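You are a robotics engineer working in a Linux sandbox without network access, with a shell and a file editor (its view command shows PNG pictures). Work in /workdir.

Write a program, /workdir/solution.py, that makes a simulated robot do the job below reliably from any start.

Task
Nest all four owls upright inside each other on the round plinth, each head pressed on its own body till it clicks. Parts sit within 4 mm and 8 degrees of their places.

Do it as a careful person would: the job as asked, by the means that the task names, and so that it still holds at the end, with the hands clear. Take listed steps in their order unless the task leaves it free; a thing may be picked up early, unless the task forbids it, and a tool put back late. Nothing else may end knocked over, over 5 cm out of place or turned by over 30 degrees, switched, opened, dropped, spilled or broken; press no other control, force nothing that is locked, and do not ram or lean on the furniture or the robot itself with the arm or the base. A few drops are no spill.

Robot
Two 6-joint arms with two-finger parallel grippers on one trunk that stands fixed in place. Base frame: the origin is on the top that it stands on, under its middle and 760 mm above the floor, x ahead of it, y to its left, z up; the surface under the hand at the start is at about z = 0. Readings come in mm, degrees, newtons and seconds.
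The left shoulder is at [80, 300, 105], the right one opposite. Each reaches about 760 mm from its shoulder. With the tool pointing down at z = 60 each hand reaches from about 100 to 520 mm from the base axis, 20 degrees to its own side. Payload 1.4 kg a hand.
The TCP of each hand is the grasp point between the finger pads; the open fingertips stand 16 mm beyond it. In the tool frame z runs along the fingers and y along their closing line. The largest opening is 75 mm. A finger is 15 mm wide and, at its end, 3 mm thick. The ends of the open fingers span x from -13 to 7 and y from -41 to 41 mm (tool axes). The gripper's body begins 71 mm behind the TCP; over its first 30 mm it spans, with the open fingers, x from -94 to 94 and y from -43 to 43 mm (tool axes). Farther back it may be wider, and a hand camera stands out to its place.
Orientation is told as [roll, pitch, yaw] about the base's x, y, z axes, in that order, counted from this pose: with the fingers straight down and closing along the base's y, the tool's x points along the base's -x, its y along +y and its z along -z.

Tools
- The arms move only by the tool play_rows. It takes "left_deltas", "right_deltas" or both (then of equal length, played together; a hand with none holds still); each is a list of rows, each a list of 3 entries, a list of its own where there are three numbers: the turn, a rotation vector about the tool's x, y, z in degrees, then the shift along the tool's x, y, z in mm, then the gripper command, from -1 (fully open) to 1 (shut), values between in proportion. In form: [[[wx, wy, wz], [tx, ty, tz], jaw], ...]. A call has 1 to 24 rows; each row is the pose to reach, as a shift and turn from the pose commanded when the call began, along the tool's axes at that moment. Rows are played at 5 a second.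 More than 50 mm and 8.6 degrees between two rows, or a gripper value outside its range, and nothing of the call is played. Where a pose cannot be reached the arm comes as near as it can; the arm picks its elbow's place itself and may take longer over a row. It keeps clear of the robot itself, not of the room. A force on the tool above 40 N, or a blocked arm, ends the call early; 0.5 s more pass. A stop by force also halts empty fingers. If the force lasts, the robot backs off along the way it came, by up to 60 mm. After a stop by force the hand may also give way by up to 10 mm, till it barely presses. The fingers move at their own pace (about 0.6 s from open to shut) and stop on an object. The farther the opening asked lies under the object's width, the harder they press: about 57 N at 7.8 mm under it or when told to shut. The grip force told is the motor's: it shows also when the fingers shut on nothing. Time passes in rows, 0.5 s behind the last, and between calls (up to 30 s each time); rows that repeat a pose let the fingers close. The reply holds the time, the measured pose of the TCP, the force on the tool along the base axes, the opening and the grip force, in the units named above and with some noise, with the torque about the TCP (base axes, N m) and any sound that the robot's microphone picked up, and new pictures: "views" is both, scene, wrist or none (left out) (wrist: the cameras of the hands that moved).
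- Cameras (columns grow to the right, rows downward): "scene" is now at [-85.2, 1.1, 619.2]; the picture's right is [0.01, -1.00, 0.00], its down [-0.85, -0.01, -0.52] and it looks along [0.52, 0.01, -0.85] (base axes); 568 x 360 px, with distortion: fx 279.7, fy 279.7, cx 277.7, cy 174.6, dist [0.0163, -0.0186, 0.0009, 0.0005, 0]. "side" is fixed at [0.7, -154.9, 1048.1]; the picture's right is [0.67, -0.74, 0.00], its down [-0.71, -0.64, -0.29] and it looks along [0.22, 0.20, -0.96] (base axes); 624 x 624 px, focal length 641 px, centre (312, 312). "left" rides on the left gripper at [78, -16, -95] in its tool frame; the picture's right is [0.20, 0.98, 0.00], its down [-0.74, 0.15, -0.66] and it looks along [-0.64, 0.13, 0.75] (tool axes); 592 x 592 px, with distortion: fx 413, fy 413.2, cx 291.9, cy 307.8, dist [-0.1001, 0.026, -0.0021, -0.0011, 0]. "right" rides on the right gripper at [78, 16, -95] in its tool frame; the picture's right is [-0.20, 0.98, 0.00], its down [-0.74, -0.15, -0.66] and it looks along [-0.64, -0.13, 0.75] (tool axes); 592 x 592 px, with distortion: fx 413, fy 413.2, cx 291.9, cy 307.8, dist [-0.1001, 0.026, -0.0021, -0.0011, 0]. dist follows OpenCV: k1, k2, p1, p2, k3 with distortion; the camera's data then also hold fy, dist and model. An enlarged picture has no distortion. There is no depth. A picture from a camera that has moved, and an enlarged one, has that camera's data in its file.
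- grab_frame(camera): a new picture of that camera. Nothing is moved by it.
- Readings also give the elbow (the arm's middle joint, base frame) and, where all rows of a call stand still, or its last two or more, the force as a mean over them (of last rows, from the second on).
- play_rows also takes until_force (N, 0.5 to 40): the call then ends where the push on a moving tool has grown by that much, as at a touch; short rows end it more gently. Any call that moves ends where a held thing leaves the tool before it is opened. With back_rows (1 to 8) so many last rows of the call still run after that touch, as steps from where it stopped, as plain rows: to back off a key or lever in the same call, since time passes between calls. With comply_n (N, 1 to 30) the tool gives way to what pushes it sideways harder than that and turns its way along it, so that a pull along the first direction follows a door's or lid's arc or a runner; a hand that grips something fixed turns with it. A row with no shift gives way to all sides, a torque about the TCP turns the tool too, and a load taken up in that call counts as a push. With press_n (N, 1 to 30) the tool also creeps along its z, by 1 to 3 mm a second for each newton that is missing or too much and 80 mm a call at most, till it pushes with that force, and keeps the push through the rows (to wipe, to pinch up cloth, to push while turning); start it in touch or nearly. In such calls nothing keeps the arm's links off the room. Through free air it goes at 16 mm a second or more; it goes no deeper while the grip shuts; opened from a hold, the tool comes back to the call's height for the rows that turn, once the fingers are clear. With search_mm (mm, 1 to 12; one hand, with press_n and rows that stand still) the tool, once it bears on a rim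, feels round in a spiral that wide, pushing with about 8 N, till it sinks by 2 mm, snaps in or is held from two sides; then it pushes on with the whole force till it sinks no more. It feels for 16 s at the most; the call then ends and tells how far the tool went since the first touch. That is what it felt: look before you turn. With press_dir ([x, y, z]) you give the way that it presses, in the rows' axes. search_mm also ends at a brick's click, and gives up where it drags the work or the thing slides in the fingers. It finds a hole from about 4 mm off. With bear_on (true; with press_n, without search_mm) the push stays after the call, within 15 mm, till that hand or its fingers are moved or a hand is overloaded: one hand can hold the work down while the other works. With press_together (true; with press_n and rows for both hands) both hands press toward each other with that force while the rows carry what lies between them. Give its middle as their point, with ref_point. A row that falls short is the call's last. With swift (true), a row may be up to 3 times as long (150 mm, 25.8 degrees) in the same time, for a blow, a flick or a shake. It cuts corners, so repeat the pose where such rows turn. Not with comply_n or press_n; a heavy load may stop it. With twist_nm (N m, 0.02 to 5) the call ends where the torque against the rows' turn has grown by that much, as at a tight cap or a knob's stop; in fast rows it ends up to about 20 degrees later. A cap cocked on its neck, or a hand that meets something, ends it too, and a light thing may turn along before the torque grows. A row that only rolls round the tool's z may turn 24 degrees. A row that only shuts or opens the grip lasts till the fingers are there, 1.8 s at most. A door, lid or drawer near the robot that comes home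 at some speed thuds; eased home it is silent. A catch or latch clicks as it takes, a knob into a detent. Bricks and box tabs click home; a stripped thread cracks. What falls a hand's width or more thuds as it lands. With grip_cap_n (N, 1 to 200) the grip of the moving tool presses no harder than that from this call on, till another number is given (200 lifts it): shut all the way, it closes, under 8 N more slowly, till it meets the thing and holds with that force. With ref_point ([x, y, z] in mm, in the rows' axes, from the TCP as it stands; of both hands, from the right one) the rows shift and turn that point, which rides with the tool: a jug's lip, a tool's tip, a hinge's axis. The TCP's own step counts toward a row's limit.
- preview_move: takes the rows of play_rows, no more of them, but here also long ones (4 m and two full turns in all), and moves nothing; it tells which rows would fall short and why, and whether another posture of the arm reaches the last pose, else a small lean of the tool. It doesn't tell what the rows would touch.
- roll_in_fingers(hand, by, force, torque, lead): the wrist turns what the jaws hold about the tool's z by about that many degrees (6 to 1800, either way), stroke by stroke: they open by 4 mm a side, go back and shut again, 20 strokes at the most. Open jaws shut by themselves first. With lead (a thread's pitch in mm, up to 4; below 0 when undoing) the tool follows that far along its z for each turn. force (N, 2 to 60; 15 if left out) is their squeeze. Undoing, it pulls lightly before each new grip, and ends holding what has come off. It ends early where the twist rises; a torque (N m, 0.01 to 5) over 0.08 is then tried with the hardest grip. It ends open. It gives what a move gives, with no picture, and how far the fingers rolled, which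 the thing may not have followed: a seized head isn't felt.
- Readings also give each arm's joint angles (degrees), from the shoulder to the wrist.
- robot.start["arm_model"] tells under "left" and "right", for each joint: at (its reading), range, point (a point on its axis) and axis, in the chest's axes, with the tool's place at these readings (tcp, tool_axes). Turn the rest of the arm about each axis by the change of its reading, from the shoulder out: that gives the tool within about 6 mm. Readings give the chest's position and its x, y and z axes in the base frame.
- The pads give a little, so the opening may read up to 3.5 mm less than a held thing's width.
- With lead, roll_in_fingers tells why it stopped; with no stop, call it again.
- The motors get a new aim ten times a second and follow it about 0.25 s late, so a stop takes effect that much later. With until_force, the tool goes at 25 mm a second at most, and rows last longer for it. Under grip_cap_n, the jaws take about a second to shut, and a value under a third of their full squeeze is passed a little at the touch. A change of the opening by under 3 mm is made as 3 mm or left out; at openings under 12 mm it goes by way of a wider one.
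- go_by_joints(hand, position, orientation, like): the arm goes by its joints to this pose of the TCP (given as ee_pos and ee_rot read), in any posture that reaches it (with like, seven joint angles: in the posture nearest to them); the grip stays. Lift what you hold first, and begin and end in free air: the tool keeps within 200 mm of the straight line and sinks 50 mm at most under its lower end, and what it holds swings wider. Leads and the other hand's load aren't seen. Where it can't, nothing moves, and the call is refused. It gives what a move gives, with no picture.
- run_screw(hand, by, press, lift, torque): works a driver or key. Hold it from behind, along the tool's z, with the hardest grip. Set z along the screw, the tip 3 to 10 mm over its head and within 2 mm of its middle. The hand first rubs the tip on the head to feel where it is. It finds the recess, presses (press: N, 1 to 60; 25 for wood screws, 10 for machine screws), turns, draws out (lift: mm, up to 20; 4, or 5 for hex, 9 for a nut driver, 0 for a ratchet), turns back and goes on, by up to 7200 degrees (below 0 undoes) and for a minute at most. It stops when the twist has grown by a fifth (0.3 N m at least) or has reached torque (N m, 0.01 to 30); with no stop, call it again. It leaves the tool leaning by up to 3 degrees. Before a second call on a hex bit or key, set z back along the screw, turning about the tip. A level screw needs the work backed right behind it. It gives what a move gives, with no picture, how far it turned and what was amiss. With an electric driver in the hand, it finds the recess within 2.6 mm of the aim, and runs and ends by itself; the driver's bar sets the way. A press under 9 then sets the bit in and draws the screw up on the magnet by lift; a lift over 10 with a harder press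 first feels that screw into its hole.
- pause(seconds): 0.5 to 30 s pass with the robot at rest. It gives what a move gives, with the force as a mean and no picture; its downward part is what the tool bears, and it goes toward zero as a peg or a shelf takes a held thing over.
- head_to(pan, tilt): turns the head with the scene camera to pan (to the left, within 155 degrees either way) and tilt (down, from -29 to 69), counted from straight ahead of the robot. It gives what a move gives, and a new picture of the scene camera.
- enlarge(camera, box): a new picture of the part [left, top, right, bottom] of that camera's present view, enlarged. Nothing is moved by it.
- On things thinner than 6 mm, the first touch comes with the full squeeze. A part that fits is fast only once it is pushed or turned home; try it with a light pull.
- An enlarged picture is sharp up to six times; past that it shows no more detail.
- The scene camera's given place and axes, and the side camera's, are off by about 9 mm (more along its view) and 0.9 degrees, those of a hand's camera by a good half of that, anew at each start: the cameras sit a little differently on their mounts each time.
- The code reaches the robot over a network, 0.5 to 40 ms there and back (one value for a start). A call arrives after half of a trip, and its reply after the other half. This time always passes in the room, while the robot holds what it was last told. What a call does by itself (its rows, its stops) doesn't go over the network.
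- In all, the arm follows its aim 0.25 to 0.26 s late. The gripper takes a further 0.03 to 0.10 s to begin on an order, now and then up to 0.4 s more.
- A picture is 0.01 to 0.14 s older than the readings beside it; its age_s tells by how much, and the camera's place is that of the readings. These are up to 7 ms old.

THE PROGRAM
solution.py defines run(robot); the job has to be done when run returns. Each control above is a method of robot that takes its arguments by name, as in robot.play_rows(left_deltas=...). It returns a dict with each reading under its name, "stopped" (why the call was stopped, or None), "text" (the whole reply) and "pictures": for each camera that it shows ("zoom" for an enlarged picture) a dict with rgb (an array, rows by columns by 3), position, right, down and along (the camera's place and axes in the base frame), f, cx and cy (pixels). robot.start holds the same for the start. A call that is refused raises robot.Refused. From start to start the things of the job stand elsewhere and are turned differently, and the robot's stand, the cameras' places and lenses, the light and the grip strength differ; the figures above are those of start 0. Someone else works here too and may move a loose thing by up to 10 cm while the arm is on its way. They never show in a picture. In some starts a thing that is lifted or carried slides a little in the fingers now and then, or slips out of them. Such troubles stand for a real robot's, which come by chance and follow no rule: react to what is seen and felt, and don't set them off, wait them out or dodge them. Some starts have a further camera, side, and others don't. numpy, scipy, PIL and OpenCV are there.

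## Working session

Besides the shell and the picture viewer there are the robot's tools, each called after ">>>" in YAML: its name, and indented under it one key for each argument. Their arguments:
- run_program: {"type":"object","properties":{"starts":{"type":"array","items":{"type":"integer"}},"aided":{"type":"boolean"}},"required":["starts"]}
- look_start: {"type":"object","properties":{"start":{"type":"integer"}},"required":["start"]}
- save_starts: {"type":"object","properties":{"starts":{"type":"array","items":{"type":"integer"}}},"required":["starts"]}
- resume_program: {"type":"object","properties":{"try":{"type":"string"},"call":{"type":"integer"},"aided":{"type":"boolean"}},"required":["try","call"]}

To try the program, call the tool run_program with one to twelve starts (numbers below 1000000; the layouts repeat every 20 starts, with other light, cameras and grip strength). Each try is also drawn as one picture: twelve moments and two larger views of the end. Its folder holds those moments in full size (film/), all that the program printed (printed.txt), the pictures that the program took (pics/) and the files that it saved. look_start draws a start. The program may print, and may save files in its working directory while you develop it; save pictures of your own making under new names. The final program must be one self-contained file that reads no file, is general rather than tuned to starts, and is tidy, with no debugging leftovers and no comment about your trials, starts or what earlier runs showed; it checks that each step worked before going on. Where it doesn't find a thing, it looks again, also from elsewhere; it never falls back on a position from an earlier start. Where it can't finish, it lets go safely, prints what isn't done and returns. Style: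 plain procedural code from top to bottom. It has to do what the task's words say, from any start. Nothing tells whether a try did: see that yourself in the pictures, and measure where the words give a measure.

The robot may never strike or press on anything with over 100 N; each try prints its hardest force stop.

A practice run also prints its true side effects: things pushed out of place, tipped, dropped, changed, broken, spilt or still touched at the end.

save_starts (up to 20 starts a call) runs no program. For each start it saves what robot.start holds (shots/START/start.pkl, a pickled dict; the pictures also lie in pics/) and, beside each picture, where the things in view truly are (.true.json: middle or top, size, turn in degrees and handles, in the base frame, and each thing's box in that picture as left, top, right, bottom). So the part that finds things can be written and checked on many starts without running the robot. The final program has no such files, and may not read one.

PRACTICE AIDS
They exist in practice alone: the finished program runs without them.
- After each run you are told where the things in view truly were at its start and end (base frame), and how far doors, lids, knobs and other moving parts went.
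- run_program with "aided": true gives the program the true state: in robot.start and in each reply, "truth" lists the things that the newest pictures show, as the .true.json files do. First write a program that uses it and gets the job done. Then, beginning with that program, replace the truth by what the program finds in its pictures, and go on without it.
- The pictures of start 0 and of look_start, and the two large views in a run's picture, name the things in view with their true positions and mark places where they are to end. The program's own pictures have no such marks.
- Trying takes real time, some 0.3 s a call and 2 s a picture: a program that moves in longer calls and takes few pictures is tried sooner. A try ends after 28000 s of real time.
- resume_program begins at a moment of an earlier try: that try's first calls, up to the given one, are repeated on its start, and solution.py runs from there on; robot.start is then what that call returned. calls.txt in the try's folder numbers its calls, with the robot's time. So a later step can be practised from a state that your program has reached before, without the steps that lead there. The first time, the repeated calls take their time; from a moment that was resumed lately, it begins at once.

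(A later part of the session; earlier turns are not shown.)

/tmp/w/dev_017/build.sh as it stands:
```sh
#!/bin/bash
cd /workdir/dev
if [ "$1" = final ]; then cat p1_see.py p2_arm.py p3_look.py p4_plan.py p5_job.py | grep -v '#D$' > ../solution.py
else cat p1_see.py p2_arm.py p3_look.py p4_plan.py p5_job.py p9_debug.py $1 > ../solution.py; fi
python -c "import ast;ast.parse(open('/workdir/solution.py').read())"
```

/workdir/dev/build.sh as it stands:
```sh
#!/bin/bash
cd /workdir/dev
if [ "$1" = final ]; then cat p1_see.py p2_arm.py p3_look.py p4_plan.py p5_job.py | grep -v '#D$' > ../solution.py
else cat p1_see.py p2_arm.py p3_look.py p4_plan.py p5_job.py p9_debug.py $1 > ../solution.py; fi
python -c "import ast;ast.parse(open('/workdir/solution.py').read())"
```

```bash
cd /workdir/dev && cat p3*.py p4*.py
```

```text
# ---------------------------------------------------------------- looking

BARE, FLAT, CLUTTER = range(3)
RESTING = {'body': [(0, 100), (168, 180)], 'baby': [(0, 8), (82, 100)], 'head': [(0, 18), (78, 180)]}     # tilts


def begin(robot):
    """The state of the job, with each hand's camera measured against its fingers."""
    cell = SimpleNamespace(robot=robot, read=robot.start, aim={}, width={}, cameras={}, head_error=np.zeros(3),
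                           plinth=None, nest_lost=True, obstacles=[], in_nest=[], play={}, parked=set(),
                           ground=None, holding=None, clicked=False, tried=[])
    for hand in SIDE:
        cell.aim[hand], cell.width[hand] = joints(cell, hand), 75
        cell.cameras[hand] = mounted_camera(cell, hand, robot.start['pictures'][hand])
    return cell


def mounted_camera(cell, hand, picture):
    position, axes = pose(cell, hand)
    camera = make_view(picture, table_colour(picture))
    shift, quality = camera_shift(camera, position, axes, opening(cell, hand))
    camera.position, camera.axes = axes.T @ (camera.position - position) + shift, camera.axes @ axes
    trace('camera', hand, shift, quality)  #D
    return camera


def look(cell, name, points=None, margin=0):
    """A camera's whole view, or an enlarged one of what lies within margin mm of the points."""
    camera = SimpleNamespace(**vars(cell.cameras[name]))
    if name in SIDE:
        position, axes = pose(cell, name)
        camera.position, camera.axes = position + axes @ camera.position, camera.axes @ axes.T
    if points is None:
        picture = cell.robot.grab_frame(camera=name)['pictures'][name]
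    else:
        pixels = project(camera, np.array(points))
        wide = margin * np.array([[scale_at(camera, point)] for point in points])
        size = np.array(camera.free.shape[::-1])
        low = np.clip((pixels - wide).min(0), 0, size - 50)
        high = np.clip((pixels + wide).max(0), low + 50, size)
        picture = cell.robot.enlarge(camera=name, box=[int(edge) for edge in (*low, *high)])['pictures']['zoom']
    view = make_view(picture, camera.table)
    view.position, view.axes = camera.position, camera.axes
    return view


def correct_head(cell, shift):
    """A hand's camera shows a thing off by shift from the head's: all that the head has shown is off so."""
    cell.head_error = cell.head_error + shift * [1, 1, 0]
    cell.cameras['scene'].position = cell.cameras['scene'].position + shift * [1, 1, 0]
    for thing in cell.obstacles + [cell.plinth]:
        thing.centre = thing.centre + shift


def at_level(view, sight, level):
    return view.position + sight * (level - view.position[2]) / min(sight[2], -0.05)


def patches(view, colour):
    """Points at about a part's height behind the patches of a colour that have about a part's size."""
    mask = cv2.morphologyEx(np.uint8(paint_share(view.image, colour) > 0.5), cv2.MORPH_CLOSE, np.ones((5, 5)))
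    _, _, boxes, middles = cv2.connectedComponentsWithStats(mask & view.free)
    found = []
    for box, middle in sorted(zip(boxes[1:], middles[1:]), key=lambda patch: -patch[0][4]):
        point = at_level(view, ray(view, middle), 25)
        scale = scale_at(view, point)
        if (box[4] > 70 * scale ** 2 and box[2:4].max() < 150 * scale and -20 < point[0] < 560 and abs(point[1]) < 600
                and all(np.linalg.norm(point - other) > 22 for other in found)):
            found.append(point)
    return found


def on_paper(view, thing):
    """Whether the thing is only a picture on the leaflet."""
    steps = np.column_stack([np.cos(ROUND), np.sin(ROUND)]) * scale_at(view, thing.centre)
    ring = project(view, thing.centre) + steps[None] * (thing.part.radius + np.array([14, 30]))[:, None, None]
    around = sample(view.image, ring)
    return np.mean((around[..., 2] < -0.08) & (around[..., 0] > 4.9), axis=1).max() > 0.6


def merit(thing):
    """How well a loose thing fits its picture, less how unlikely it is to rest at its tilt."""
    tilt = angle(thing.axis, UP)
    off = min(max(least - tilt, tilt - most, 0) for least, most in RESTING[thing.part.kind])
    return thing.match - min(0.015 * off, 0.2) - 0.06 * (tilt > 120)


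def likeliest(view, thing):
    """An outline tells neither one end from the other nor whether a thing leans to the camera or away: try all."""
    sight = unit(thing.centre - view.position)
    mirrored = thing.axis - 2 * dot(thing.axis, sight) * sight
    return max([thing] + [fit(view, posed(thing.part, thing.centre, axis), (5, 3, 3, 2, 2, 1.2, 1.2, 1))
                          for axis in (mirrored, -mirrored, -thing.axis)], key=merit)


def recognise(view, part, point, slack):
    """The part, whichever way it lies, near a point."""
    seen = locate(view, posed(part, point, UP), slack, 0 if part is PLINTH else 30)
    if part is PLINTH:
        return seen
    if seen.match < 0.75 or angle(seen.axis, UP) > 9:
        seen = max(seen, locate(view, posed(part, point, UP), slack, 180), locate(view, posed(part, point, -UP), slack),
                   key=merit)
    return likeliest(view, seen)


def on_table(view, thing):
    """The thing moved along the line of sight till it lies on the table, which tells distance better than size."""
    level = thing.centre[2] - surface_of(thing)[:, 2].min() + (0 if thing.part is PLINTH else 4)
    return posed(thing.part, at_level(view, unit(thing.centre - view.position), level), thing.axis, thing.match)


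def nest_solids(cell):
    return [nested(part, cell.plinth) for part in cell.in_nest]


def off_nest(cell, point):
    return not cell.in_nest or np.linalg.norm((point - cell.plinth.centre)[:2]) > 45


def identify(cell, view, part, point):
    """The part, if something of its shape and size lies on the table at this point."""
    seen = recognise(view, part, point, 25)
    placed = on_table(view, seen)
    far = np.linalg.norm(seen.centre - view.position) / np.linalg.norm(placed.centre - view.position)
    trace_seen(view, 'spot far %.2f paper %d' % (far, on_paper(view, placed)), seen, quiet=True)  #D
    if seen.match < 0.45 or abs(far - 1) > 0.15 or on_paper(view, placed) or not off_nest(cell, placed.centre):
        return None
    return placed


def clear_of_nest(cell, view):
    return behind(view, *(surface_of(thing) for thing in nest_solids(cell)))


def pick_out(cell, part, name, places):
    """Which of the places holds the part. A body must look more like one than like its owl's head."""
    rival = next((other for other in ORDER if other.colour == part.colour and other.kind == 'head' != part.kind), None)
    found = []
    for point in places:
        view = clear_of_nest(cell, look(cell, name, [point], 58))
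        thing = identify(cell, view, part, point)
        if thing:
            lead = merit(thing) - (merit(recognise(view, rival, point, 25)) if rival else 0)
            trace('   lead', lead)  #D
            if lead > 0.15 and merit(thing) > 0.75:
                return thing
            passed_over = rival and any(np.linalg.norm(thing.centre - other.centre) < 25 for other in cell.obstacles)
            found.append((lead - 0.2 * bool(passed_over), lead, thing))
    _, lead, thing = max(found, key=lambda entry: entry[0], default=(0, 0, None))
    return thing if lead > 0.1 or len(found) > 1 else None


def find_plinth(cell, view, point):
    """The plinth, with whatever stands on it, if it is what lies at this point."""
    if not cell.in_nest:
        return identify(cell, view, PLINTH, point)
    body = search(view, posed(LARGE_BODY, at_level(view, unit(point - view.position), 37), UP), 30)
    body.centre = at_level(view, unit(body.centre - view.position), 37)
    seen = fit(behind(view, surface_of(body)), nested(PLINTH, posed(LARGE_BODY, body.centre, UP)), freedom=2)
    return seen if min(body.match, seen.match) > 0.4 and not on_paper(view, seen) else None


def map_ground(cell, things):
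    """What the head's picture shows at each pixel: bare table, something flat like a board, or clutter."""
    view = cell.cameras['scene']
    image = cv2.medianBlur(view.image, 5)
    wooden = np.abs(image[..., 1:]).max(-1) < 0.13
    ground = np.where(wooden, np.where(image[..., 0] < np.median(image[..., 0][wooden]) - 0.22, FLAT, BARE), CLUTTER)
    robot = np.array([[x, y, 0.0] for x in (-40, 125) for y in (-700, 700)])
    known = behind(view, robot, *(surface_of(thing) for thing in things)).free == 0
    return cv2.dilate(np.uint8(np.where(known, np.minimum(ground, FLAT), ground)), np.ones((5, 5)))


def ground_behind(cell, points):
    pixels = np.clip(project(cell.cameras['scene'], points), 0, np.array(cell.ground.shape[::-1]) - 1).astype(int)
    return cell.ground[pixels[..., 1], pixels[..., 0]]


def survey(cell, part, name):
    """Look over the table with a camera. Notes the plinth and what is in the way, and returns the part."""
    areas = [[[x, middle + y, 20.0] for x in (60, 500) for y in (-190, 190)] for middle in (-330, 0, 330)]
    tiles = [look(cell, name)] if name in SIDE else [look(cell, name, area, 20) for area in areas]
    if cell.nest_lost:
        plinths = [find_plinth(cell, tile, point) for tile in tiles for point in patches(tile, 'brown')[:4]]
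        cell.plinth = max(filter(None, plinths), key=lambda thing: thing.match, default=cell.plinth)
        cell.nest_lost = not any(plinths)
    if cell.plinth is None:
        return None
    cell.plinth = posed(PLINTH, [*cell.plinth.centre[:2], PLINTH.height / 2], UP)
    obstacles, places = [], []
    for tile in (clear_of_nest(cell, tile) for tile in tiles):
        for colour in ('red', 'blue', 'green', 'yellow'):
            loose = [other for other in ORDER if other.colour == colour and other not in cell.in_nest]
            for point in (point for point in patches(tile, colour) if loose and off_nest(cell, point)):
                rough = max((locate(tile, posed(other, point, UP), 22) for other in loose), key=lambda seen: seen.match)
                if rough.match > 0.3:
                    obstacles.append(on_table(tile, rough))
                if colour == part.colour and all(np.linalg.norm(point - other) > 15 for other in places):
                    places.append(point)
    thing = pick_out(cell, part, name, sorted(places, key=lambda point: np.linalg.norm(point - cell.plinth.centre))[:8])
    if thing:
        cell.obstacles = [other for other in obstacles + cell.obstacles * (name in SIDE)
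                          if np.linalg.norm(other.centre - thing.centre) > part.radius + 5]
        trace_things([thing, cell.plinth])  #D
    if name == 'scene':
        cell.ground = map_ground(cell, obstacles + nest_solids(cell) + [cell.plinth] + [thing] * bool(thing))
    return thing


# ---------------------------------------------------------------- choosing grips

PINCH = np.array([1.0, 0.0, 12.0])          # where the fingers hold a part, in the tool's axes
FINGERTIP = np.array([5.0, 0.0, 16.0])      # where the shut fingers press
PALM = np.array([[x, y, -60] for x in np.linspace(-104, 15, 8) for y in np.linspace(-48, 48, 7)]
                + [[x, y, -63] for x in (-70, -44, -15, 15) for y in (-76, 76)]
                + [[x, y, z] for x, z in ((-100, -100), (30, -125), (66, -100), (89, -84), (106, -106), (88, -130))
                   for y in np.linspace(-40, 40, 5)])
LEANS = [sign * lean for lean in (4, 12, 18, 26, 34, 44, 52, 57, 64, 76, 90, 104, 116, 123, 130, 138) for sign in (1, -1)]
HEADINGS = heading_of(ROUND[::4])


def outward(hand, point):
    return unit((point - ARM_BASE * mirror_of(hand)) * [1, 1, 0])


def held_as(part, lean, level):
    """The part in the tool's axes, pinched at a level; held upright, the tool leans forward by lean."""
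    axis = -np.array([np.sin(np.radians(lean)), 0, np.cos(np.radians(lean))])
    return posed(part, PINCH - [0, 0, 3 * (60 < abs(lean) < 120)] - axis * (level - part.height / 2), axis)


def nests_from(part, lean):
    return 0 < lean <= part.steepest


def hold_for(part, lean):
    """A hold for nesting is high up on the part, any other in the middle of its straight wall."""
    middle = part.grip - 4 if part.kind == 'head' else part.height / 2 + (2 if part.kind == 'body' else 1)
    return held_as(part, lean, part.grip if nests_from(part, lean) else middle)


def pinch_of(held):
    return held.centre + held.axis * dot(PINCH - held.centre, held.axis)


def tool_for(thing, held, closing):
    """The poses of the tool that have the held part where the thing is, with the fingers closing along closing."""
    def frame(axis, hint):
        first, second = np.broadcast_arrays(axis, unit(square_to(hint, axis)))
        return np.stack([first, second, np.cross(first, second)], -1)
    axes = frame(thing.axis, closing) @ frame(held.axis, np.array([0, 1.0, 0])).T
    position = thing.centre - axes @ held.centre
    return position, np.broadcast_to(axes, position.shape + (3,))


def at_foot(part, foot, axis):
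    return posed(part, foot + axis * part.height / 2, axis)


def finger_points(width):
    return np.array([[x, side * (width / 2 + out), z] for side in (-1, 1)
                     for z, back, thick in ((16, -5, 3), (2, -17, 5), (-12, -29, 7), (-30, -42, 12), (-50, -45, 20))
                     for x in np.linspace(back, 7, 3) for out in (0, thick)])


def open_width(part):
    return min(75, 2 * part.radius + 22)


def raised(hand, angles, height):
    """The angles with the shoulder alone turned back till the tool is higher by height."""
    angles = angles.copy()
    for _ in range(4):
        angles[1] += height / 4 / min(jacobian(hand, angles, PINCH)[2, 1], -2)
    return angles


def above(hand, tool, height):
    """Angles for the tool lifted along its fingers' faces, or as near to that as the arm can come."""
    way = unit(square_to(UP, tool[1][:, 1]))
    for straight in np.linspace(height, 0, 5):
        lifted = tool[0] + way * min(straight, 45) + UP * max(straight - 45, 0), tool[1]
        angles = joint_angles(hand, *lifted)
        if leeway(angles) > 3 and own_room(hand, lifted) > 12 or straight == 0 and leeway(angles) > 0:
            return raised(hand, angles, height - straight)
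    raise Trouble('a pose is out of reach')


def top_of(cell):
    """The height of what stands on the plinth."""
    return max(part.seat + part.height for part in [PLINTH] + cell.in_nest)


def hover(cell, hand, tool):
    """Angles from which the hand's camera sees all of a thing that the tool is to take."""
    aside = max(0, -110 * tool[1][2, 0] - 36) * unit(square_to(tool[1][:, 0], UP))
    if strain(hand, (tool[0] + aside, tool[1])) > 8:
        aside = 0
    return above(hand, (tool[0] + aside, tool[1]), max(85, top_of(cell) + 10))


def own_room(hand, tool):
    """Roughly how far a hand and its camera stay from their own upper arm, the trunk and the parked other arm."""
    angles = np.radians(joint_angles(hand, *tool))[..., None, :]
    out, shares = heading_of(angles[..., 0]), np.linspace(0, 1, 12)[:, None]
    upper_arm = ARM_BASE + 20 * out + shares * UPPER_ARM * (out * np.sin(angles[..., 1:2]) + UP * np.cos(angles[..., 1:2]))
    rest = np.vstack([ARM_BASE - shares * 100 * UP, shares * 300 * UP, [70, 300, 20] + shares * 100 * UP,
                      [77, 310, 105] + shares * [-97, -56, 239]])
    rooms = []
    for middle, radius in (([75, 17, -118], 69), ([-30, 0, -70], 98)):
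        point = ((tool[0] + tool[1] @ (middle * mirror_of(hand))) * mirror_of(hand))[..., None, :]
        rooms += [length(robot - point).min(-1) - radius for robot in (upper_arm, rest)]
    return np.nan_to_num(np.min(rooms, axis=0), nan=-999)


def distance_to(points, thing):
    along = (points - thing.centre) @ thing.axis
    aside = length(square_to(points - thing.centre, thing.axis)) - thing.part.radius
    beyond = np.abs(along) - thing.part.height / 2
    return (np.hypot(np.maximum(aside, 0), np.maximum(beyond, 0)) + np.minimum(np.maximum(aside, beyond), 0)).min(-1)


def shortfall(room, least, ample, pace):
    """A cost that begins where room gets less than ample, and is infinite under the least."""
    return np.where(room < least, np.inf, (np.maximum(ample - room, 0) / pace) ** 2)


def strain(hand, tool):
    """How near postures are to the joints' limits and to the robot itself."""
    return shortfall(leeway(joint_angles(hand, *tool)), 3, 18, 5) + shortfall(own_room(hand, tool), -8, 28, 10)


def effort(cell, hand, tools, width, obstacles, floor):
    """How awkward poses are: strained, twisted, or close to other things. Infinite for those that can't be had."""
    cost = strain(hand, tools)
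    can = cost < np.inf
    position, axes = tools[0][can], tools[1][can]
    angles = joint_angles(hand, position, axes)
    fingers, palm = (position[:, None] + shape @ axes.transpose(0, 2, 1) for shape in (finger_points(width), PALM))
    room = np.full(len(position), 99.0)
    for thing in obstacles:
        near = length(position - thing.centre) < 210
        room[near] = np.min([room[near], distance_to(fingers[near], thing), distance_to(palm[near], thing) - 4], axis=0)
    over_ground = (palm[..., 2] - 8 * (ground_behind(cell, palm * [1, 1, 0]) != BARE)).min(-1)
    points = np.concatenate([fingers, palm], 1)
    in_clutter = (ground_behind(cell, points) == CLUTTER) & (ground_behind(cell, points * [1, 1, 0]) == CLUTTER)
    cost[can] += ((angles[:, 5] / 50) ** 2 + ((angles[:, 4] - 90) / 25) ** 2 + shortfall(room, -2, 14, 4)
                  + shortfall(over_ground, 2, 12, 4) + shortfall(fingers[..., 2].min(-1), floor, floor, 1)
                  + np.minimum(0.7 * dot(in_clutter, np.clip((130 - points[..., 2]) / 80, 0, 1)), 25))
    return cost


def taking_effort(cell, hand, thing, held, closing, floor):
    obstacles = cell.obstacles + [cell.plinth] + nest_solids(cell)
    return effort(cell, hand, tool_for(thing, held, closing), open_width(held.part), obstacles, floor)


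def grip_effort(cell, hand, thing, held, closings):
    """The effort to take the thing as it lies, the more so in a way that has failed before."""
    cost = taking_effort(cell, hand, thing, held, closings, min(surface_of(thing)[:, 2].min(), 8) + 1)
    axes = tool_for(thing, held, closings)[1]
    for other, failed in cell.tried:
        cost += 5 * (other == hand) * (np.sum(axes * failed, (1, 2)) > 1 + 2 * np.cos(np.radians(12)))
    return cost - SIDE[hand] * thing.centre[1] / 300


def release_level(held):
    """How high the foot is when the part is let go: on its seat, or as deep as the fingers can follow it."""
    part = held.part
    if part is LARGE_BODY:
        return part.seat + 0.5
    fingers = ((finger_points(2 * part.radius) - point_of(held, 0)) @ held.axis).min()
    return max(part.seat + (3 if part.kind == 'head' else 0), LARGE_BODY.seat + LARGE_BODY.height + 2.5 - fingers)


def nesting_pose(cell, held, closing):
    return tool_for(at_foot(held.part, point_of(cell.plinth, release_level(held)), UP), held, closing)


def nesting_effort(cell, hand, held):
    """The effort to put the held part into the nest, for each of the headings that the fingers may close along."""
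    position, axes = nesting_pose(cell, held, HEADINGS)
    backed = position + 25 * unit(square_to(axes[..., 0], UP)), axes
    return (effort(cell, hand, (position, axes), 2 * held.part.radius + 8, cell.obstacles, 1)
            + np.minimum(strain(hand, backed), 20) / 2)


def free_places(cell, thing):
    """A few bare spots of the table between the thing and the plinth, with the drawback of each."""
    spots = np.array([[x, y, 0.0] for x in range(140, 421, 20) for y in range(-400, 401, 20)])
    spots = spots[np.all([length((spots - ARM_BASE * mirror_of(hand))[:, :2]) > 180 for hand in SIDE], axis=0)]
    around = ground_behind(cell, spots[:, None, None] + np.array([8, 25, 45, 90, 140])[:, None, None] * HEADINGS)
    room = np.min([length((spots - other.centre)[:, :2]) - other.part.radius for other in cell.obstacles + [cell.plinth]], 0)
    dark = np.mean(around[:, :3] != BARE, (1, 2))
    drawbacks = (4 * dark + 40 * dark * (1 - dark) + 20 * np.mean(around == CLUTTER, (1, 2)) + shortfall(room, 45, 85, 14)
                 + (length(spots - thing.centre) + length(spots - cell.plinth.centre)) / 120)
    chosen = []
    for k in np.argsort(drawbacks):
        if len(chosen) < 8 and all(length(spots[k] - spots[other]) > 55 for other in chosen):
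            chosen.append(k)
    return spots[chosen], drawbacks[chosen] - drawbacks.min()


def stopovers(cell, hand, part, lean, places):
    """A hold at each place, with the part upright (0) or lying (1), at each heading.

    Returns the efforts to take it up so and to put it down so, and the tool's poses for the latter.
    Where the hand can't lean far enough the part comes down tilted, and settles by itself.
    """
    held, found = hold_for(part, lean), []
    level = dot(pinch_of(held) - point_of(held, 0), held.axis)
    for axis, closing, height, pinch, square in (
            (UP, HEADINGS, part.height / 2, level, 0),
            (HEADINGS, np.sign(lean) * np.cross(UP, HEADINGS), part.radius, part.radius, 90 * np.sign(lean))):
        rest = posed(part, places[:, None] + height * UP, axis)
        possible = square + np.clip(lean - square, -28.5 - 0.45 * pinch, 43.5 + 0.36 * pinch)
        tilted = abs(lean - possible)
        put = held_as(part, possible, level)
        taking = putting = np.full((len(places), len(HEADINGS)), np.inf)
        if tilted < (27 if square == 0 and part.kind != 'baby' else 14):
            taking = putting = taking_effort(cell, hand, rest, put, closing, -1)
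            if tilted > 0:
                taking = taking_effort(cell, hand, rest, held, closing, 0)
        found.append((taking, putting + (tilted / 8) ** 2 + (16 if square else 8), *tool_for(rest, put, closing)))
    return [np.stack(column) for column in zip(*found)]


def holds_of(cell, thing, direct):
    """Each hold, with the effort to take the thing so and the effort of each way to go on from there to the nest.

    The first ways lead straight into the nest, the others over one or more stopovers.
    """
    part, holds = thing.part, []
    for hand in SIDE:
        for lean in (lean for lean in LEANS if nests_from(part, lean) or not direct):
            held = hold_for(part, lean)
            end_on = 4 * (part.kind != 'body' and -70 < lean < -20)
            onward = nesting_effort(cell, hand, held) + ((lean - 18) / 16) ** 2 + (0 if nests_from(part, lean) else np.inf)
            holds.append(SimpleNamespace(hand=hand, lean=lean, held=held, end_on=end_on, onward=onward,
                                         taking=grip_effort(cell, hand, thing, held, spokes_of(thing.axis)[::4]) + end_on,
                                         ends=nesting_pose(cell, held, HEADINGS)))
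    if direct:
        return holds
    places, drawbacks = free_places(cell, thing)
    taking, putting, positions, axes = (np.stack(column) for column in
                                        zip(*(stopovers(cell, hold.hand, part, hold.lean, places) for hold in holds)))
    to_nest = np.array([hold.onward.min() for hold in holds])
    for _ in range(3):
        from_rest = (taking + (to_nest + [hold.end_on for hold in holds])[:, None, None, None]).min(0)
        from_rest[0] = from_rest[0].min(-1, keepdims=True)
        ways = (putting + from_rest + drawbacks[:, None]).reshape(len(holds), -1)
        to_nest = np.minimum(to_nest, ways.min(1))
    for k, hold in enumerate(holds):
        hold.onward = np.append(hold.onward, ways[k])
        hold.ends = np.vstack([hold.ends[0], positions[k].reshape(-1, 3)]), np.vstack([hold.ends[1], axes[k].reshape(-1, 3, 3)])
    return holds


def can_come_down(cell, hand, tool, margin):
    """Whether the arm can come down to a pose, and to within margin of it on all sides."""
    beside = joint_angles(hand, tool[0] + margin * np.vstack([HEADINGS[::6], -0.5 * UP]), tool[1])
    return (leeway(beside).min() > 1
            and can_pass(cell, hand, [np.array([beside[0, 0], 0, 80, 75, 90, beside[0, 5]]), hover(cell, hand, tool),
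                                      above(hand, tool, 40), *beside]))


def first_possible(cell, thing, holds, limit, margin):
    """The least awkward grip under a limit that the arm can truly take and put down."""
    known = {}
    for _ in range(60):
        hold = min(holds, key=lambda hold: hold.taking.min() + hold.onward.min())
        way, end = np.argmin(hold.taking), np.argmin(hold.onward)
        if not hold.taking[way] + hold.onward[end] < limit:
            break
        closing, putting = spokes_of(thing.axis)[4 * way], (hold.ends[0][end], hold.ends[1][end])
        if (id(hold), way) not in known and not can_come_down(cell, hold.hand, tool_for(thing, hold.held, closing), margin):
            hold.taking[way] = np.inf
            continue
        known[id(hold), way] = True
        if can_come_down(cell, hold.hand, putting, margin):
            trace('grip', hold.hand, 'cost %.1f + %.1f' % (hold.taking[way], hold.onward[end]), 'lean', hold.lean, 'q', joint_angles(hold.hand, *tool_for(thing, hold.held, closing)).round(), joint_angles(hold.hand, *putting).round(), 'stopover' * int(end >= len(HEADINGS)), moved(hold.held, *putting).centre, moved(hold.held, *putting).axis)  #D
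            return SimpleNamespace(hand=hold.hand, held=hold.held, closing=closing, effort=hold.taking[way], margin=margin,
                                   stopover=putting if end >= len(HEADINGS) else None)
        hold.onward[end] = np.inf
    return None


def choose_grip(cell, thing):
    """A grip that goes straight into the nest if that is easy, else the best of any kind."""
    for direct, limit, margin in ((True, 12, 7), (False, np.inf, 7), (False, np.inf, 2)):
        grip = first_possible(cell, thing, holds_of(cell, thing, direct), limit, margin)
        if grip:
            return grip
    raise Trouble('no grip reaches the ' + thing.part.name)
```

```bash
cd /workdir/dev && cat p5*.py p9*.py
```

```text
# ---------------------------------------------------------------- taking and putting down

GRIP_FORCE, PRESS_FORCE = 30, 32
PARKED = np.array([-30.0, -25, 80, 70, 90, 0])


def route(hand, first, last, pace):
    """A path by the joints, with no part of the hand sagging on the way below where it starts or ends."""
    def lowest(at):
        position, axes = tool_pose(hand, at)
        return position[2] + np.array([(PALM @ axes[2]).min(), FINGERTIP @ axes[2]])

    least = np.minimum(np.minimum(lowest(first), lowest(last)), 140)
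    stages = [first] + [raised(hand, at, max(0, *(least - lowest(at)))) for at in joint_path(hand, first, last, pace - 3)]
    return [at for a, b in zip(stages, stages[1:]) for at in joint_path(hand, a, b, pace)]


def travel(cell, hand, angles, pace=40):
    """Go there directly or, where the hand would meet the robot, with the arm unfolded on the way."""
    first, last = (np.array([at[0], 0, 80, 75, 90, at[5]]) for at in (cell.aim[hand], angles))
    for stops in ([], [last], [first], [first, last]):
        stops = [cell.aim[hand], *stops, angles]
        path = [at for a, b in zip(stops, stops[1:]) for at in route(hand, a, b, pace)]
        if can_pass(cell, hand, path):
            play(cell, hand, path)
            if length(pose(cell, hand)[0] - tool_pose(hand, angles)[0]) > 16:
                raise Trouble('something is in the way of the %s hand' % hand)
            return
    raise Trouble('the %s hand has no way there' % hand)


def lift(cell, hand, height):
    """Take the hand up to a height, by the first way that is free."""
    now, (position, axes) = cell.aim[hand], tool_pose(hand, cell.aim[hand])
    rise = height - position[2]
    goals = [joint_angles(hand, position + rise * (UP + share * outward(hand, position)), axes) for share in (0, 0.5)]
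    for goal in goals + [raised(hand, now, rise)]:
        if rise > 5 and leeway(goal) > 1 and can_pass(cell, hand, joint_path(hand, now, goal)):
            return go_joints(cell, hand, goal, pace=25)


def park(cell, hand):
    """Take the hand up and back to where it hides nothing. This also renews what the arm was last told."""
    if hand in cell.parked:
        return
    lift(cell, hand, 110)
    if cell.aim[hand][0] < 15:
        lift(cell, hand, 270)
    travel(cell, hand, PARKED)
    position, axes = tool_pose(hand, PARKED)
    orientation = Rotation.from_matrix(axes @ POINTING_DOWN).as_euler('xyz', degrees=True)
    cell.read = cell.robot.go_by_joints(hand=hand, position=position.tolist(), orientation=orientation.tolist(),
                                        like=np.insert(PARKED, 2, 0).tolist())
    cell.parked.add(hand)


def use(cell, hand):
    for other in SIDE:
        if other != hand:
            park(cell, other)
    cell.parked.discard(hand)


def find_again(cell, hand, thing):
    """The thing as the hand's camera sees it, wherever in its view it has got to."""
    view = look(cell, hand, [thing.centre], 0.6 * thing.part.height + 45)
    seen = likeliest(view, search(view, thing, 35, 30))
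    if merit(seen) < 0.7:
        seen = max(seen, recognise(view, thing.part, thing.centre, 35), key=merit)
    trace_seen(view, 'again', seen)  #D
    if seen.match < 0.6:
        view = clear_of_nest(cell, look(cell, hand))
        seen = max([seen] + [recognise(view, thing.part, point, 30) for point in patches(view, thing.part.colour)], key=merit)
        trace_seen(view, 'again wide', seen)  #D
    if seen.match < 0.5 or length(seen.centre - thing.centre) > 140:
        raise Trouble('the %s is not where it was' % thing.part.name)
    return seen


def follow(cell, hand, thing):
    """The thing once more, from close by. A dome that is seen end on doesn't tell its tilt."""
    view = look(cell, hand, [thing.centre], 0.6 * thing.part.height + 18)
    end_on = thing.part.kind != 'body' and angle(thing.axis, view.position - thing.centre) < 25
    seen = fit(view, thing, freedom=3 if end_on else 5)
    if seen.match < (0.45 if end_on else 0.7):
        seen = max(seen, locate(view, thing, 15, 30), key=lambda found: found.match)
    trace_seen(view, 'follow', seen)  #D
    if seen.match < 0.42:
        raise Trouble('the %s is not where it was' % thing.part.name)
    return seen


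def holds(cell, hand, part):
    return abs(opening(cell, hand) - 2 * part.radius + 1.5) < 5 and cell.read[hand + '_grasp_force'] > 8


def approach(cell, thing):
    """Bring the open hand over the thing. Returns the grip and the thing as that hand sees it."""
    grip = choose_grip(cell, thing)
    for _ in range(6):
        hand = grip.hand
        use(cell, hand)
        cell.width[hand] = open_width(thing.part)
        travel(cell, hand, hover(cell, hand, tool_for(thing, grip.held, grip.closing)))
        seen = find_again(cell, hand, thing)
        shift, tilt = seen.centre - thing.centre, angle(seen.axis, thing.axis)
        if length(shift) < 42:
            correct_head(cell, shift)
        thing = seen
        if (tilt > 20 or grip_effort(cell, hand, thing, grip.held, grip.closing[None])[0] > grip.effort + 8
                or not can_come_down(cell, hand, tool_for(thing, grip.held, grip.closing), grip.margin / 2)):
            grip = choose_grip(cell, thing)
        elif length(shift) < 25:
            return grip, thing
    raise Trouble('the %s keeps showing elsewhere' % thing.part.name)


def take(cell, thing):
    """Pick the thing up. Returns the grip, with the part as it truly sits in the fingers."""
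    grip, thing = approach(cell, thing)
    hand, part, pinch = grip.hand, thing.part, pinch_of(grip.held)
    tool = tool_for(thing, grip.held, grip.closing)
    cell.tried.append((hand, tool[1]))
    travel(cell, hand, above(hand, tool, 42), pace=20)
    seen = follow(cell, hand, thing)
    if length(seen.centre - thing.centre) > 14:
        raise Trouble('the %s has moved' % part.name)
    tool = tool_for(seen, grip.held, grip.closing)
    for height in (30, 7):
        settle(cell, hand, *tool_pose(hand, above(hand, tool, height)), within=3)
    thing = follow(cell, hand, seen)
    target = thing.centre + thing.axis * dot(pinch - grip.held.centre, grip.held.axis)
    if length(target - tool[0] - tool[1] @ pinch) > 12:
        raise Trouble('the %s has moved' % part.name)
    miss = steer(cell, hand, pinch, target, 0.8)
    trace('pinch miss', miss)  #D
    if length(miss) > 4:
        raise Trouble('the fingers do not get round the ' + part.name)
    held = relative(thing, *pose(cell, hand))
    cell.holding = SimpleNamespace(hand=hand, part=part, taken_at=joints(cell, hand))
    set_fingers(cell, hand, 0, grip_cap_n=GRIP_FORCE)
    if not holds(cell, hand, part):
        raise Trouble('the fingers did not close on the ' + part.name)
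    tool = pose(cell, hand)
    play(cell, hand, [angles for low, high in ((0, 20), (20, 45), (45, carrying_level(cell)))
                      for angles in joint_path(hand, above(hand, tool, low), above(hand, tool, high), 20)])
    grip.held = relative(follow(cell, hand, moved(held, *pose(cell, hand))), *pose(cell, hand))
    trace('held', grip.held.centre, grip.held.axis, 'open', opening(cell, hand))  #D
    if not holds(cell, hand, part) or abs(grip.held.centre[1]) > 9:
        raise Trouble('the %s did not come along' % part.name)
    return grip


def carrying_level(cell):
    """How high a part has to be to pass over the nest and the other parts."""
    return max(top_of(cell) + 28, 88)


def let_down(cell, hand, angles):
    """Put the held part on the table, which is thought to bear it at these angles, and let go."""
    tool = tool_pose(hand, angles)
    travel(cell, hand, above(hand, tool, carrying_level(cell)), pace=30)
    for height in (45, 18):
        go_joints(cell, hand, above(hand, tool, height), pace=18)
    for height in range(13, -26, -5):
        go_joints(cell, hand, above(hand, tool, height))
        if pose(cell, hand)[0][2] - tool_pose(hand, cell.aim[hand])[0][2] > 8 or blocked(cell, hand):
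            break
    trace('down at', pose(cell, hand)[0] - tool[0], cell.read[hand + '_wrist_force'])  #D
    let_go(cell, hand, 9)
    tool = pose(cell, hand)
    for height in (20, 50):
        go_joints(cell, hand, above(hand, tool, height), pace=15)


def let_go(cell, hand, gap):
    ease(cell, hand)
    set_fingers(cell, hand, min(75, max(opening(cell, hand), 2 * cell.holding.part.radius) + gap))
    cell.holding = None


def stop_over(cell, grip):
    """Put the part down the way that makes its next grip possible."""
    position, axes = grip.stopover
    lowest = surface_of(moved(grip.held, position, axes))[:, 2].min()
    let_down(cell, grip.hand, reach_for(grip.hand, position - lowest * UP, axes))
    cell.tried.pop()


# ---------------------------------------------------------------- nesting

def bodies_round(cell, part, base):
    """The nested bodies that take a part in, each where it was last seen to stand in its play."""
    bodies = [nested(body, base) for body in cell.in_nest if body.kind == 'body' and body.radius > part.radius]
    return [posed(body.part, body.centre + cell.play.get(body.part.name, 0), body.axis) for body in bodies]


def find_base(cell, view, base, slack, newest=None):
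    """The plinth, or the large body past the newest part that stands out of it."""
    newest = newest or (cell.in_nest or [PLINTH])[-1]

    def refit(guess):
        points = surface_of(nested(newest, guess))
        points = points[(points - point_of(guess, guess.part.height - 5)) @ guess.axis > 0]
        return fit(behind(view, points) if newest.kind in ('head', 'baby') else view, guess)

    if newest is LARGE_HEAD:
        owl = fit(view, nested(LARGE_OWL, base))
        owl = owl if owl.match > 0.75 else max(owl, search(view, nested(LARGE_OWL, base), slack + 8), key=lambda found: found.match)
        if owl.match > 0.65 and angle(owl.axis, UP) < 12:
            return nested(base.part, owl)
    seen = refit(base)
    if seen.match < (0.75 if slack > 10 else 0.6):
        seen = max(seen, refit(search(view, base, slack + 8)), key=lambda found: found.match)
    if seen.match < (0.5 if slack > 10 else 0.35) or angle(seen.axis, UP) > 14:
        trace_seen(view, 'lost base', seen)  #D
        raise NestLost('the %s is not where it was' % base.part.name)
    return seen


def sight_nest(cell, hand, held, base, slack):
    """One picture of the carried part and the nest: the part in the tool's axes, and the nest."""
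    carried = moved(held, *pose(cell, hand))
    view = look(cell, hand, [carried.centre, base.centre], slack + (52 if base.part is PLINTH else 42))
    base = find_base(cell, behind(view, surface_of(carried)), base, slack)
    view.bodies = bodies_round(cell, held.part, base)
    seen = fit(view, carried)
    if seen.match < 0.6:
        seen = max(seen, locate(view, carried, 10, 30), key=lambda found: found.match)
    if (point_of(carried, 0) - point_of(base, base.part.height)) @ base.axis < -3:
        kept = fit(view, carried, (1,), freedom=0)
        seen = kept if kept.match > seen.match - 0.2 else seen
    if seen.match < 0.35 or not holds(cell, hand, held.part):
        trace_seen(view, 'lost part', seen)  #D
        raise Trouble('the %s is no longer in the fingers' % held.part.name)
    trace_nest(view, seen, base)  #D
    return relative(seen, *pose(cell, hand)), base


def way_to(cell, hand, point, base, level, offset):
    """From a point of the tool to the nest's axis at a level. The nest stands upright, which corrects the readings."""
    position, axes = pose(cell, hand)
    here = position + axes @ point
    return here, swing(base.axis, UP) @ (point_of(base, level - base.part.seat) + offset - here)


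def host_offset(cell, part):
    """How far the body that takes the part stands off the large body's axis."""
    bodies = [body for body in cell.in_nest if body.kind == 'body']
    host = next((body for body in bodies if body.colour == part.colour), bodies[-1] if bodies else PLINTH)
    return cell.play.get(host.name, np.zeros(3))


def come_over_nest(cell, hand, held, closing):
    """Carry the part to where the nest shows past it. Returns the first sight of both."""
    base = nested(PLINTH if held.part is LARGE_BODY else LARGE_BODY, cell.plinth)
    position, axes = nesting_pose(cell, held, closing)
    safe = carrying_level(cell)
    go_joints(cell, hand, raised(hand, cell.aim[hand], max(0, safe - point_of(moved(held, *pose(cell, hand)), 0)[2])))
    for back in (40 if base.part is PLINTH else 25, 65, 0):
        over = position + back * unit(square_to(axes[:, 0], UP)), axes
        if leeway(joint_angles(hand, *over)) < 1 or not can_pass(cell, hand, [above(hand, over, safe - release_level(held))]):
            continue
        travel(cell, hand, above(hand, over, safe - release_level(held)), pace=30)
        try:
            held, base = sight_nest(cell, hand, held, base, 30)
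        except NestLost:
            continue
        correct_head(cell, nested(PLINTH, base).centre - cell.plinth.centre)
        return held, base
    raise NestLost('the plinth is not where it was')


def put_in(cell, grip):
    """Lower the held part into its place under the eye of the hand's camera, and let go."""
    hand, part = grip.hand, grip.held.part
    efforts = nesting_effort(cell, hand, grip.held)
    closing = next((HEADINGS[k] for k in np.argsort(efforts)[:8] if efforts[k] < np.inf
                    and can_come_down(cell, hand, nesting_pose(cell, grip.held, HEADINGS[k]), grip.margin / 2)), None)
    if closing is None:
        raise Trouble('the %s sits badly in the fingers' % part.name)
    offset, top = host_offset(cell, part), top_of(cell)
    held, base = come_over_nest(cell, hand, grip.held, closing)
    for _ in range(3):
        for height in (26, 14, 14, 14):
            here, way = way_to(cell, hand, point_of(held, 0), base, release_level(held), offset)
            goal = reach_for(hand, *tool_for(at_foot(part, here + way, base.axis), held, closing))
            go_joints(cell, hand, raised(hand, goal, top + height - release_level(held)), pace=15)
            before = held, base
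            held, base = sight_nest(cell, hand, held, base, 9)
            if max(angle(before[0].axis, held.axis), angle(before[1].axis, base.axis)) < 2:
                break
        held, base, done = lower_in(cell, hand, held, base, offset)
        if done:
            let_go(cell, hand, 5 if part.radius < 20 else 9)      # fingers opened wider could wedge in the large body
            go_joints(cell, hand, raised(hand, joints(cell, hand), 45), pace=12)
            return
        go_joints(cell, hand, raised(hand, joints(cell, hand), 35), pace=10)
        held, base = sight_nest(cell, hand, held, base, 9)
    raise Trouble('the %s does not go in' % part.name)


def lower_in(cell, hand, held, base, offset):
    """Go down in stages, centring the foot before each. Returns the last sight and whether the part is down."""
    part, last = held.part, release_level(held)
    rim = base.part.seat + base.part.height
    levels = [level for level in (top_of(cell) - 4, rim + 9) if level > rim + 8 and part.kind == 'head'] + [rim + 3]
    levels += [last + 8] * int(last + 8 < rim - 4)
    for level in levels + [last]:
        for _ in range(1 if level == last else 4):
            here, way = way_to(cell, hand, point_of(held, 0), base, level, offset)
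            miss = steer(cell, hand, point_of(held, 0), here + way, 0.5, 4 if level == last else 10)
            trace('steer to', level, 'by', way, 'miss', miss)  #D
            held, base = sight_nest(cell, hand, held, base, 4)
            way = way_to(cell, hand, point_of(held, 0), base, level, offset)[1]
            if np.linalg.norm(way[:2]) < (0.8 if part.kind == 'head' or part is LARGE_BODY else 1.5):
                break
        tilt = angle(moved(held, *pose(cell, hand)).axis, base.axis)
        if np.linalg.norm(way[:2]) > 3.5 or way[2] < -5 or tilt > 7 + 0.25 * (level - last):
            return held, base, False
    return held, base, True


def facing_pose(hand, point, spot):
    """The most upright pose, as joint angles, that has a spot given in the tool's axes at a point."""
    poses = []
    for lean in range(11, 45, 3):
        for roll in (0, -40, 40, -80, 80):
            closing = turn(UP * np.radians(roll)) @ np.cross(UP, outward(hand, point))
            axes = tool_for(posed(PLINTH, point, UP), held_as(PLINTH, lean, 0), closing)[1]
            angles = joint_angles(hand, point - axes @ spot, axes)
            if leeway(angles) > 6 and own_room(hand, (point - axes @ spot, axes)) > 20:
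                poses.append((lean + abs(roll) / 4, angles))
    if not poses:
        raise Trouble('the nest is out of reach')
    return min(poses, key=lambda pair: pair[0])[1]


def inspect(cell, hand, part):
    """Look into the nest. Returns the large body, and the part if it shows there, with whether it is in its place."""
    use(cell, hand)
    base = cell.plinth
    level = max(top_of(cell), part.seat + part.height)
    distance = level + 15
    travel(cell, hand, facing_pose(hand, point_of(base, 50), np.array([45 - 0.35 * distance, 0, distance])), pace=25)
    view = look(cell, hand, [point_of(base, 5), point_of(base, level)], 62)
    if part is LARGE_BODY:
        seen = search(view, nested(part, base), 25, 30)
        base = find_base(cell, behind(view, surface_of(seen)), nested(PLINTH, base), 25)
    else:
        base = find_base(cell, view, nested(LARGE_BODY, base), 25, part)
        view = behind(view, surface_of(base)) if part is LARGE_HEAD else view
        view.bodies = bodies_round(cell, part, base)
        seen = fit(view, nested(part, base), (4, 3, 3, 2, 2, 1.2, 1), 2 if part.kind == 'body' else 3)
        if part.kind == 'head':
            seen = max(seen, fit(view, seen), key=lambda found: found.match - 0.1 * (angle(found.axis, base.axis) > 0.1))
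    if abs(point_of(base, -base.part.seat)[2]) > 25:
        raise NestLost('the %s is not at the height of the plinth' % base.part.name)
    correct_head(cell, nested(PLINTH, base).centre - cell.plinth.centre)
    seated = in_place(seen, base)
    trace_nest(view, seen, base, 'inspect seated %d' % seated)  #D
    if not seated and part is not LARGE_BODY:
        seen = max(seen, locate(view, nested(part, base), 35, 90), key=lambda found: found.match)
        seated = in_place(seen, base)
        trace_nest(view, seen, base, 'loose seated %d' % seated)  #D
    if seated and part.kind != 'head':
        view = behind(view, surface_of(seen)[surface_of(seen)[:, 2] > seen.centre[2] + 5]) if part.kind == 'baby' else view
        view.bodies = [base]
        for body in (body for body in ORDER[1:3] if body in cell.in_nest + [part]):
            ring = fit(view, nested(body, base), (3, 3, 2, 2, 1.2, 1), 2)
            if ring.match > 0.5:
                cell.play[body.name] = ring.centre - nested(body, base).centre
            trace('   play', body.name, ring.centre - nested(body, base).centre, ring.match)  #D
    return base, seen, seated


def in_place(seen, base):
    part, off = seen.part, seen.centre - nested(seen.part, base).centre
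    return (seen.match > 0.5 and np.linalg.norm(square_to(off, base.axis)) < (2.5 if part is LARGE_BODY else 5)
            and abs(off @ base.axis) < (8 if part.kind == 'head' else 4) and angle(seen.axis, base.axis) < 8)


def press(cell, hand, head, base):
    """Press the head down with the shut fingertips, harder and harder, till it clicks."""
    part = head.part
    crown = point_of(head, part.height - 0.9 * part.radius) + base.axis * 0.9 * part.radius
    offset = crown - point_of(base, part.seat + part.height - base.part.seat)
    set_fingers(cell, hand, 0, grip_cap_n=GRIP_FORCE)
    for height in (22, 9):
        here, way = way_to(cell, hand, FINGERTIP, base, part.seat + part.height, offset)
        go_joints(cell, hand, raised(hand, facing_pose(hand, here + way, FINGERTIP), height), pace=15)
        view = look(cell, hand, [base.centre, here + way], 42)
        base = find_base(cell, view, base, 4, part)
        trace_seen(view, 'base', base)  #D
    here, way = way_to(cell, hand, FINGERTIP, base, part.seat + part.height + 2.5, offset)
    miss = steer(cell, hand, FINGERTIP, here + way, 0.8)
    trace('tip miss', miss)  #D
    lower_by_shoulder(cell, hand, FINGERTIP, 2 - miss[2])
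    start = joints(cell, hand)
    lead = np.degrees(np.degrees(-jacobian(hand, start, FINGERTIP)[2]) / STIFFNESS)
    for force in range(5, PRESS_FORCE + 1, 3):
        heard = cell.clicked
        go_joints(cell, hand, start + lead * force + STICKS * [0, 1, 1, 0, 0, 0], pace=10)
        slip = pose(cell, hand)[0] - tool_pose(hand, start)[0]
        trace('press', force, cell.read[hand + '_wrist_force'], 'slip', slip, 'CLICK' * cell.clicked)  #D
        if heard or np.linalg.norm(slip[:2]) > 9:
            break
    trace_seen(look(cell, hand, [head.centre], 60), 'pressed', head, quiet=True)  #D
    go_joints(cell, hand, start, pace=10)
    go_joints(cell, hand, raised(hand, start, 35), pace=12)


# ---------------------------------------------------------------- the job

def find_loose(cell, part, widely):
    """Look for the part on the table with the head; widely, also with a side camera if there is one, and with the hands."""
    for hand in SIDE:
        park(cell, hand)
    looks = [('scene', 25), ('scene', -25)] * widely + [('scene', 0)]
    for name, pan in looks + [('side', 0)] * (widely and 'side' in cell.robot.start['pictures']):
        reply = cell.robot.head_to(pan=pan, tilt=58) if name == 'scene' else cell.robot.grab_frame(camera=name)
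        cell.cameras[name] = make_view(reply['pictures'][name], table_colour(reply['pictures'][name]))
        cell.cameras[name].position += cell.head_error * (name == 'scene')
        thing = survey(cell, part, name)
        if thing:
            return thing
    for hand in SIDE if widely else ():
        use(cell, hand)
        for heading, roll in ((0, 90), (35, 90), (70, 90), (35, 0), (35, -90), (0, -90)):
            travel(cell, hand, np.array([heading, -15, 95, 86, 90, roll], float))
            thing = survey(cell, part, hand)
            if thing:
                return thing
    return None


def recover(cell):
    """Put back what is still held, and clear the hands."""
    for attempt in range(3):
        try:
            if cell.holding:
                hand, taken_at = cell.holding.hand, cell.holding.taken_at
                lifted = pose(cell, hand)[0][2] > tool_pose(hand, taken_at)[0][2] + 5
                if lifted and holds(cell, hand, cell.holding.part) and attempt == 0:
                    lift(cell, hand, carrying_level(cell) + 30)
                    let_down(cell, hand, taken_at)
                else:
                    let_go(cell, hand, 5)
            for hand in SIDE:
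                park(cell, hand)
            return
        except (Trouble, cell.robot.Refused) as trouble:
            print('while clearing the hands: %s' % trouble)


def make_sure(cell, part):
    """Inspect the part in the nest, and press it home if it is a head. Returns whether it is done, and where it shows."""
    busy = [hand for hand in SIDE if hand not in cell.parked and SIDE[hand] * cell.plinth.centre[1] > -35]
    hand = busy[0] if busy else 'left' if cell.plinth.centre[1] > 0 else 'right'
    base, seen, seated = inspect(cell, hand, part)
    for _ in range(3):
        if part.kind == 'head' and seated and not cell.clicked:
            press(cell, hand, seen, base)
            base, seen, seated = inspect(cell, hand, part)
    if part.kind == 'head' and seated and not cell.clicked:
        raise Trouble('it has not clicked')
    return seated or part.kind == 'head' and cell.clicked, seen if seen.match > 0.5 else None


def nest_part(cell, part):
    """Bring one part into its place, looking anew after each thing that goes wrong. Returns whether it is there."""
    thing, put, misses, cell.clicked, cell.tried = None, False, 0, False, []
    for _ in range(16):
        try:
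            if thing is None and (cell.nest_lost or not put):
                thing = find_loose(cell, part, widely=misses > 0)
                misses = 0 if thing else misses + 1
            if thing:
                grip, thing, put = take(cell, thing), None, False
                if grip.stopover:
                    stop_over(cell, grip)
                    continue
                put_in(cell, grip)
                put = True
            if cell.plinth is None:
                raise NestLost('the plinth is not to be seen')
            done, thing = make_sure(cell, part)
            if done:
                return True
            put = False
            print('%s: it is not in its place' % part.name)
        except (Trouble, cell.robot.Refused) as trouble:
            print('%s: %s' % (part.name, trouble))
            trace('TROUBLE', trouble)  #D
            cell.nest_lost |= isinstance(trouble, NestLost)
            thing = None
            recover(cell)
        if misses > 2:
            break
    return False


def run(robot):
    cell = begin(robot)
    for part in ORDER:
        trace('=====', part.name, cell.read['clock'])  #D
        if not nest_part(cell, part):
            break
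        cell.in_nest.append(part)
    recover(cell)
    left = [part.name for part in ORDER if part not in cell.in_nest]
    print('Not done: ' + ', '.join(left) if left else 'All four owls are nested, and each head has clicked.')


import pickle
np.set_printoptions(precision=2, suppress=True, linewidth=200)
DBG = SimpleNamespace(calls=[], seen=[], n=0, keys=None, truth={}, draw=True)
def fmt(x):
    if isinstance(x, np.ndarray): return '[' + ' '.join(('%.2f' if np.abs(x).max() <= 1.001 else '%.1f') % v for v in x.ravel()) + ']'
    if isinstance(x, float): return '%.2f' % x
    if isinstance(x, tuple): return ' '.join(map(fmt, x))
    return str(x)
def trace(*a):
    with open('trace.txt', 'a') as f: f.write('%d ' % DBG.n + ' '.join(map(fmt, a)) + '\n')
def overlay(view, tag, things):
    DBG.seen.append((DBG.n, tag, {k: getattr(view, k) for k in ('position', 'axes', 'focal', 'middle', 'table')}, [(t.part.name, t.centre, t.axis, t.match) for t in things]))
    if not DBG.draw: return
    if getattr(DBG, 'at', None) != DBG.n: DBG.img = np.ascontiguousarray(np.clip(view.rgb, 0, 255).astype(np.uint8)); DBG.at = DBG.n
    img = DBG.img
    for t in things:
        if t.match < 0.3: continue
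        p, n, k = edges_of(view, t); s = scale_at(view, t.centre)
        m, c = seek_edges(view, t.part.colour, p, n, k, 1, s)
        for q, ok, vis in zip(project(view, p), (np.abs(m) < max(0.3, 0.9 / s)) & (c > 0.5), unhidden(view, p)):
            if vis: cv2.circle(img, (int(q[0] * 4), int(q[1] * 4)), 4, (0, 255, 255) if ok else (255, 0, 255), -1, cv2.LINE_AA, 2)
    cv2.putText(img, '%d %s' % (DBG.n, tag[:22]), (4, 22), 0, 0.7, (255, 255, 255), 2)
    cv2.imwrite('v%03d.jpg' % DBG.n, img[..., ::-1])
def tilt_of(t): return '%.0f' % angle(t.axis, UP)
def trace_seen(view, tag, t, quiet=False):
    overlay(view, tag, [t])
    if not quiet or t.match > 0.4: trace('  ', tag, t.part.name, t.centre, t.axis, 'm', t.match)
def trace_nest(view, t, base, tag='nest'):
    overlay(view, tag, [t, base]); off = point_of(t, 0) - point_of(base, -base.part.seat)
    trace('  ', tag, 'foot %.1f' % (off @ base.axis), 'off', square_to(off, base.axis)[:2], 'tilt %.1f' % angle(t.axis, base.axis), 'm', t.match, base.match, 'base', base.centre, base.axis[:2])
def trace_things(things):
    for t in things:
        true = DBG.truth.get(t.part.name)
        trace('  thing', t.part.name, t.centre.round(), 'tilt', tilt_of(t), 'm', t.match, *(['true', true['centre'], true['tilt']] if true else []))
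class Logged:
    def __init__(s, robot): s.robot = robot; s.start = robot.start; s.Refused = robot.Refused; DBG.keys = set(robot.start); DBG.calls.append(('start', {}, s.strip(robot.start)))
    def strip(s, r): return {**{k: v for k, v in r.items() if k != 'pictures'}, 'pictures': {c: {k: v for k, v in p.items() if k != 'rgb'} for c, p in r.get('pictures', {}).items()}}
    def __getattr__(s, name):
        def call(**k):
            DBG.n += 1
            try: r = getattr(s.robot, name)(**k)
            except s.Refused as e: DBG.calls.append((name, k, str(e))); trace('REFUSED', name, e); raise
            DBG.calls.append((name, k, s.strip(r)))
            for t in r.get('truth', []): DBG.truth[t['name'].replace('owl ', '').replace(' owl', '')] = t
            if 'clock' in r:
                odd = [l for l in r['text'].split('\n') if l.split(':')[0] not in DBG.keys and 'joints allow' not in l and 'mean force' not in l and 'stops so far' not in l and 'picture' not in l.lower() and l.strip()]
                if odd and name == 'play_rows': trace('TEXT', str(odd)[:300])
            return r
        return call
real_run = run
def run(robot):
    try: real_run(Logged(robot))
    finally: pickle.dump((DBG.calls, DBG.seen), open('log.pkl', 'wb'))
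```

```bash
cd /workdir/dev && ./build.sh && wc -l ../solution.py
```

```text
1730 ../solution.py
```

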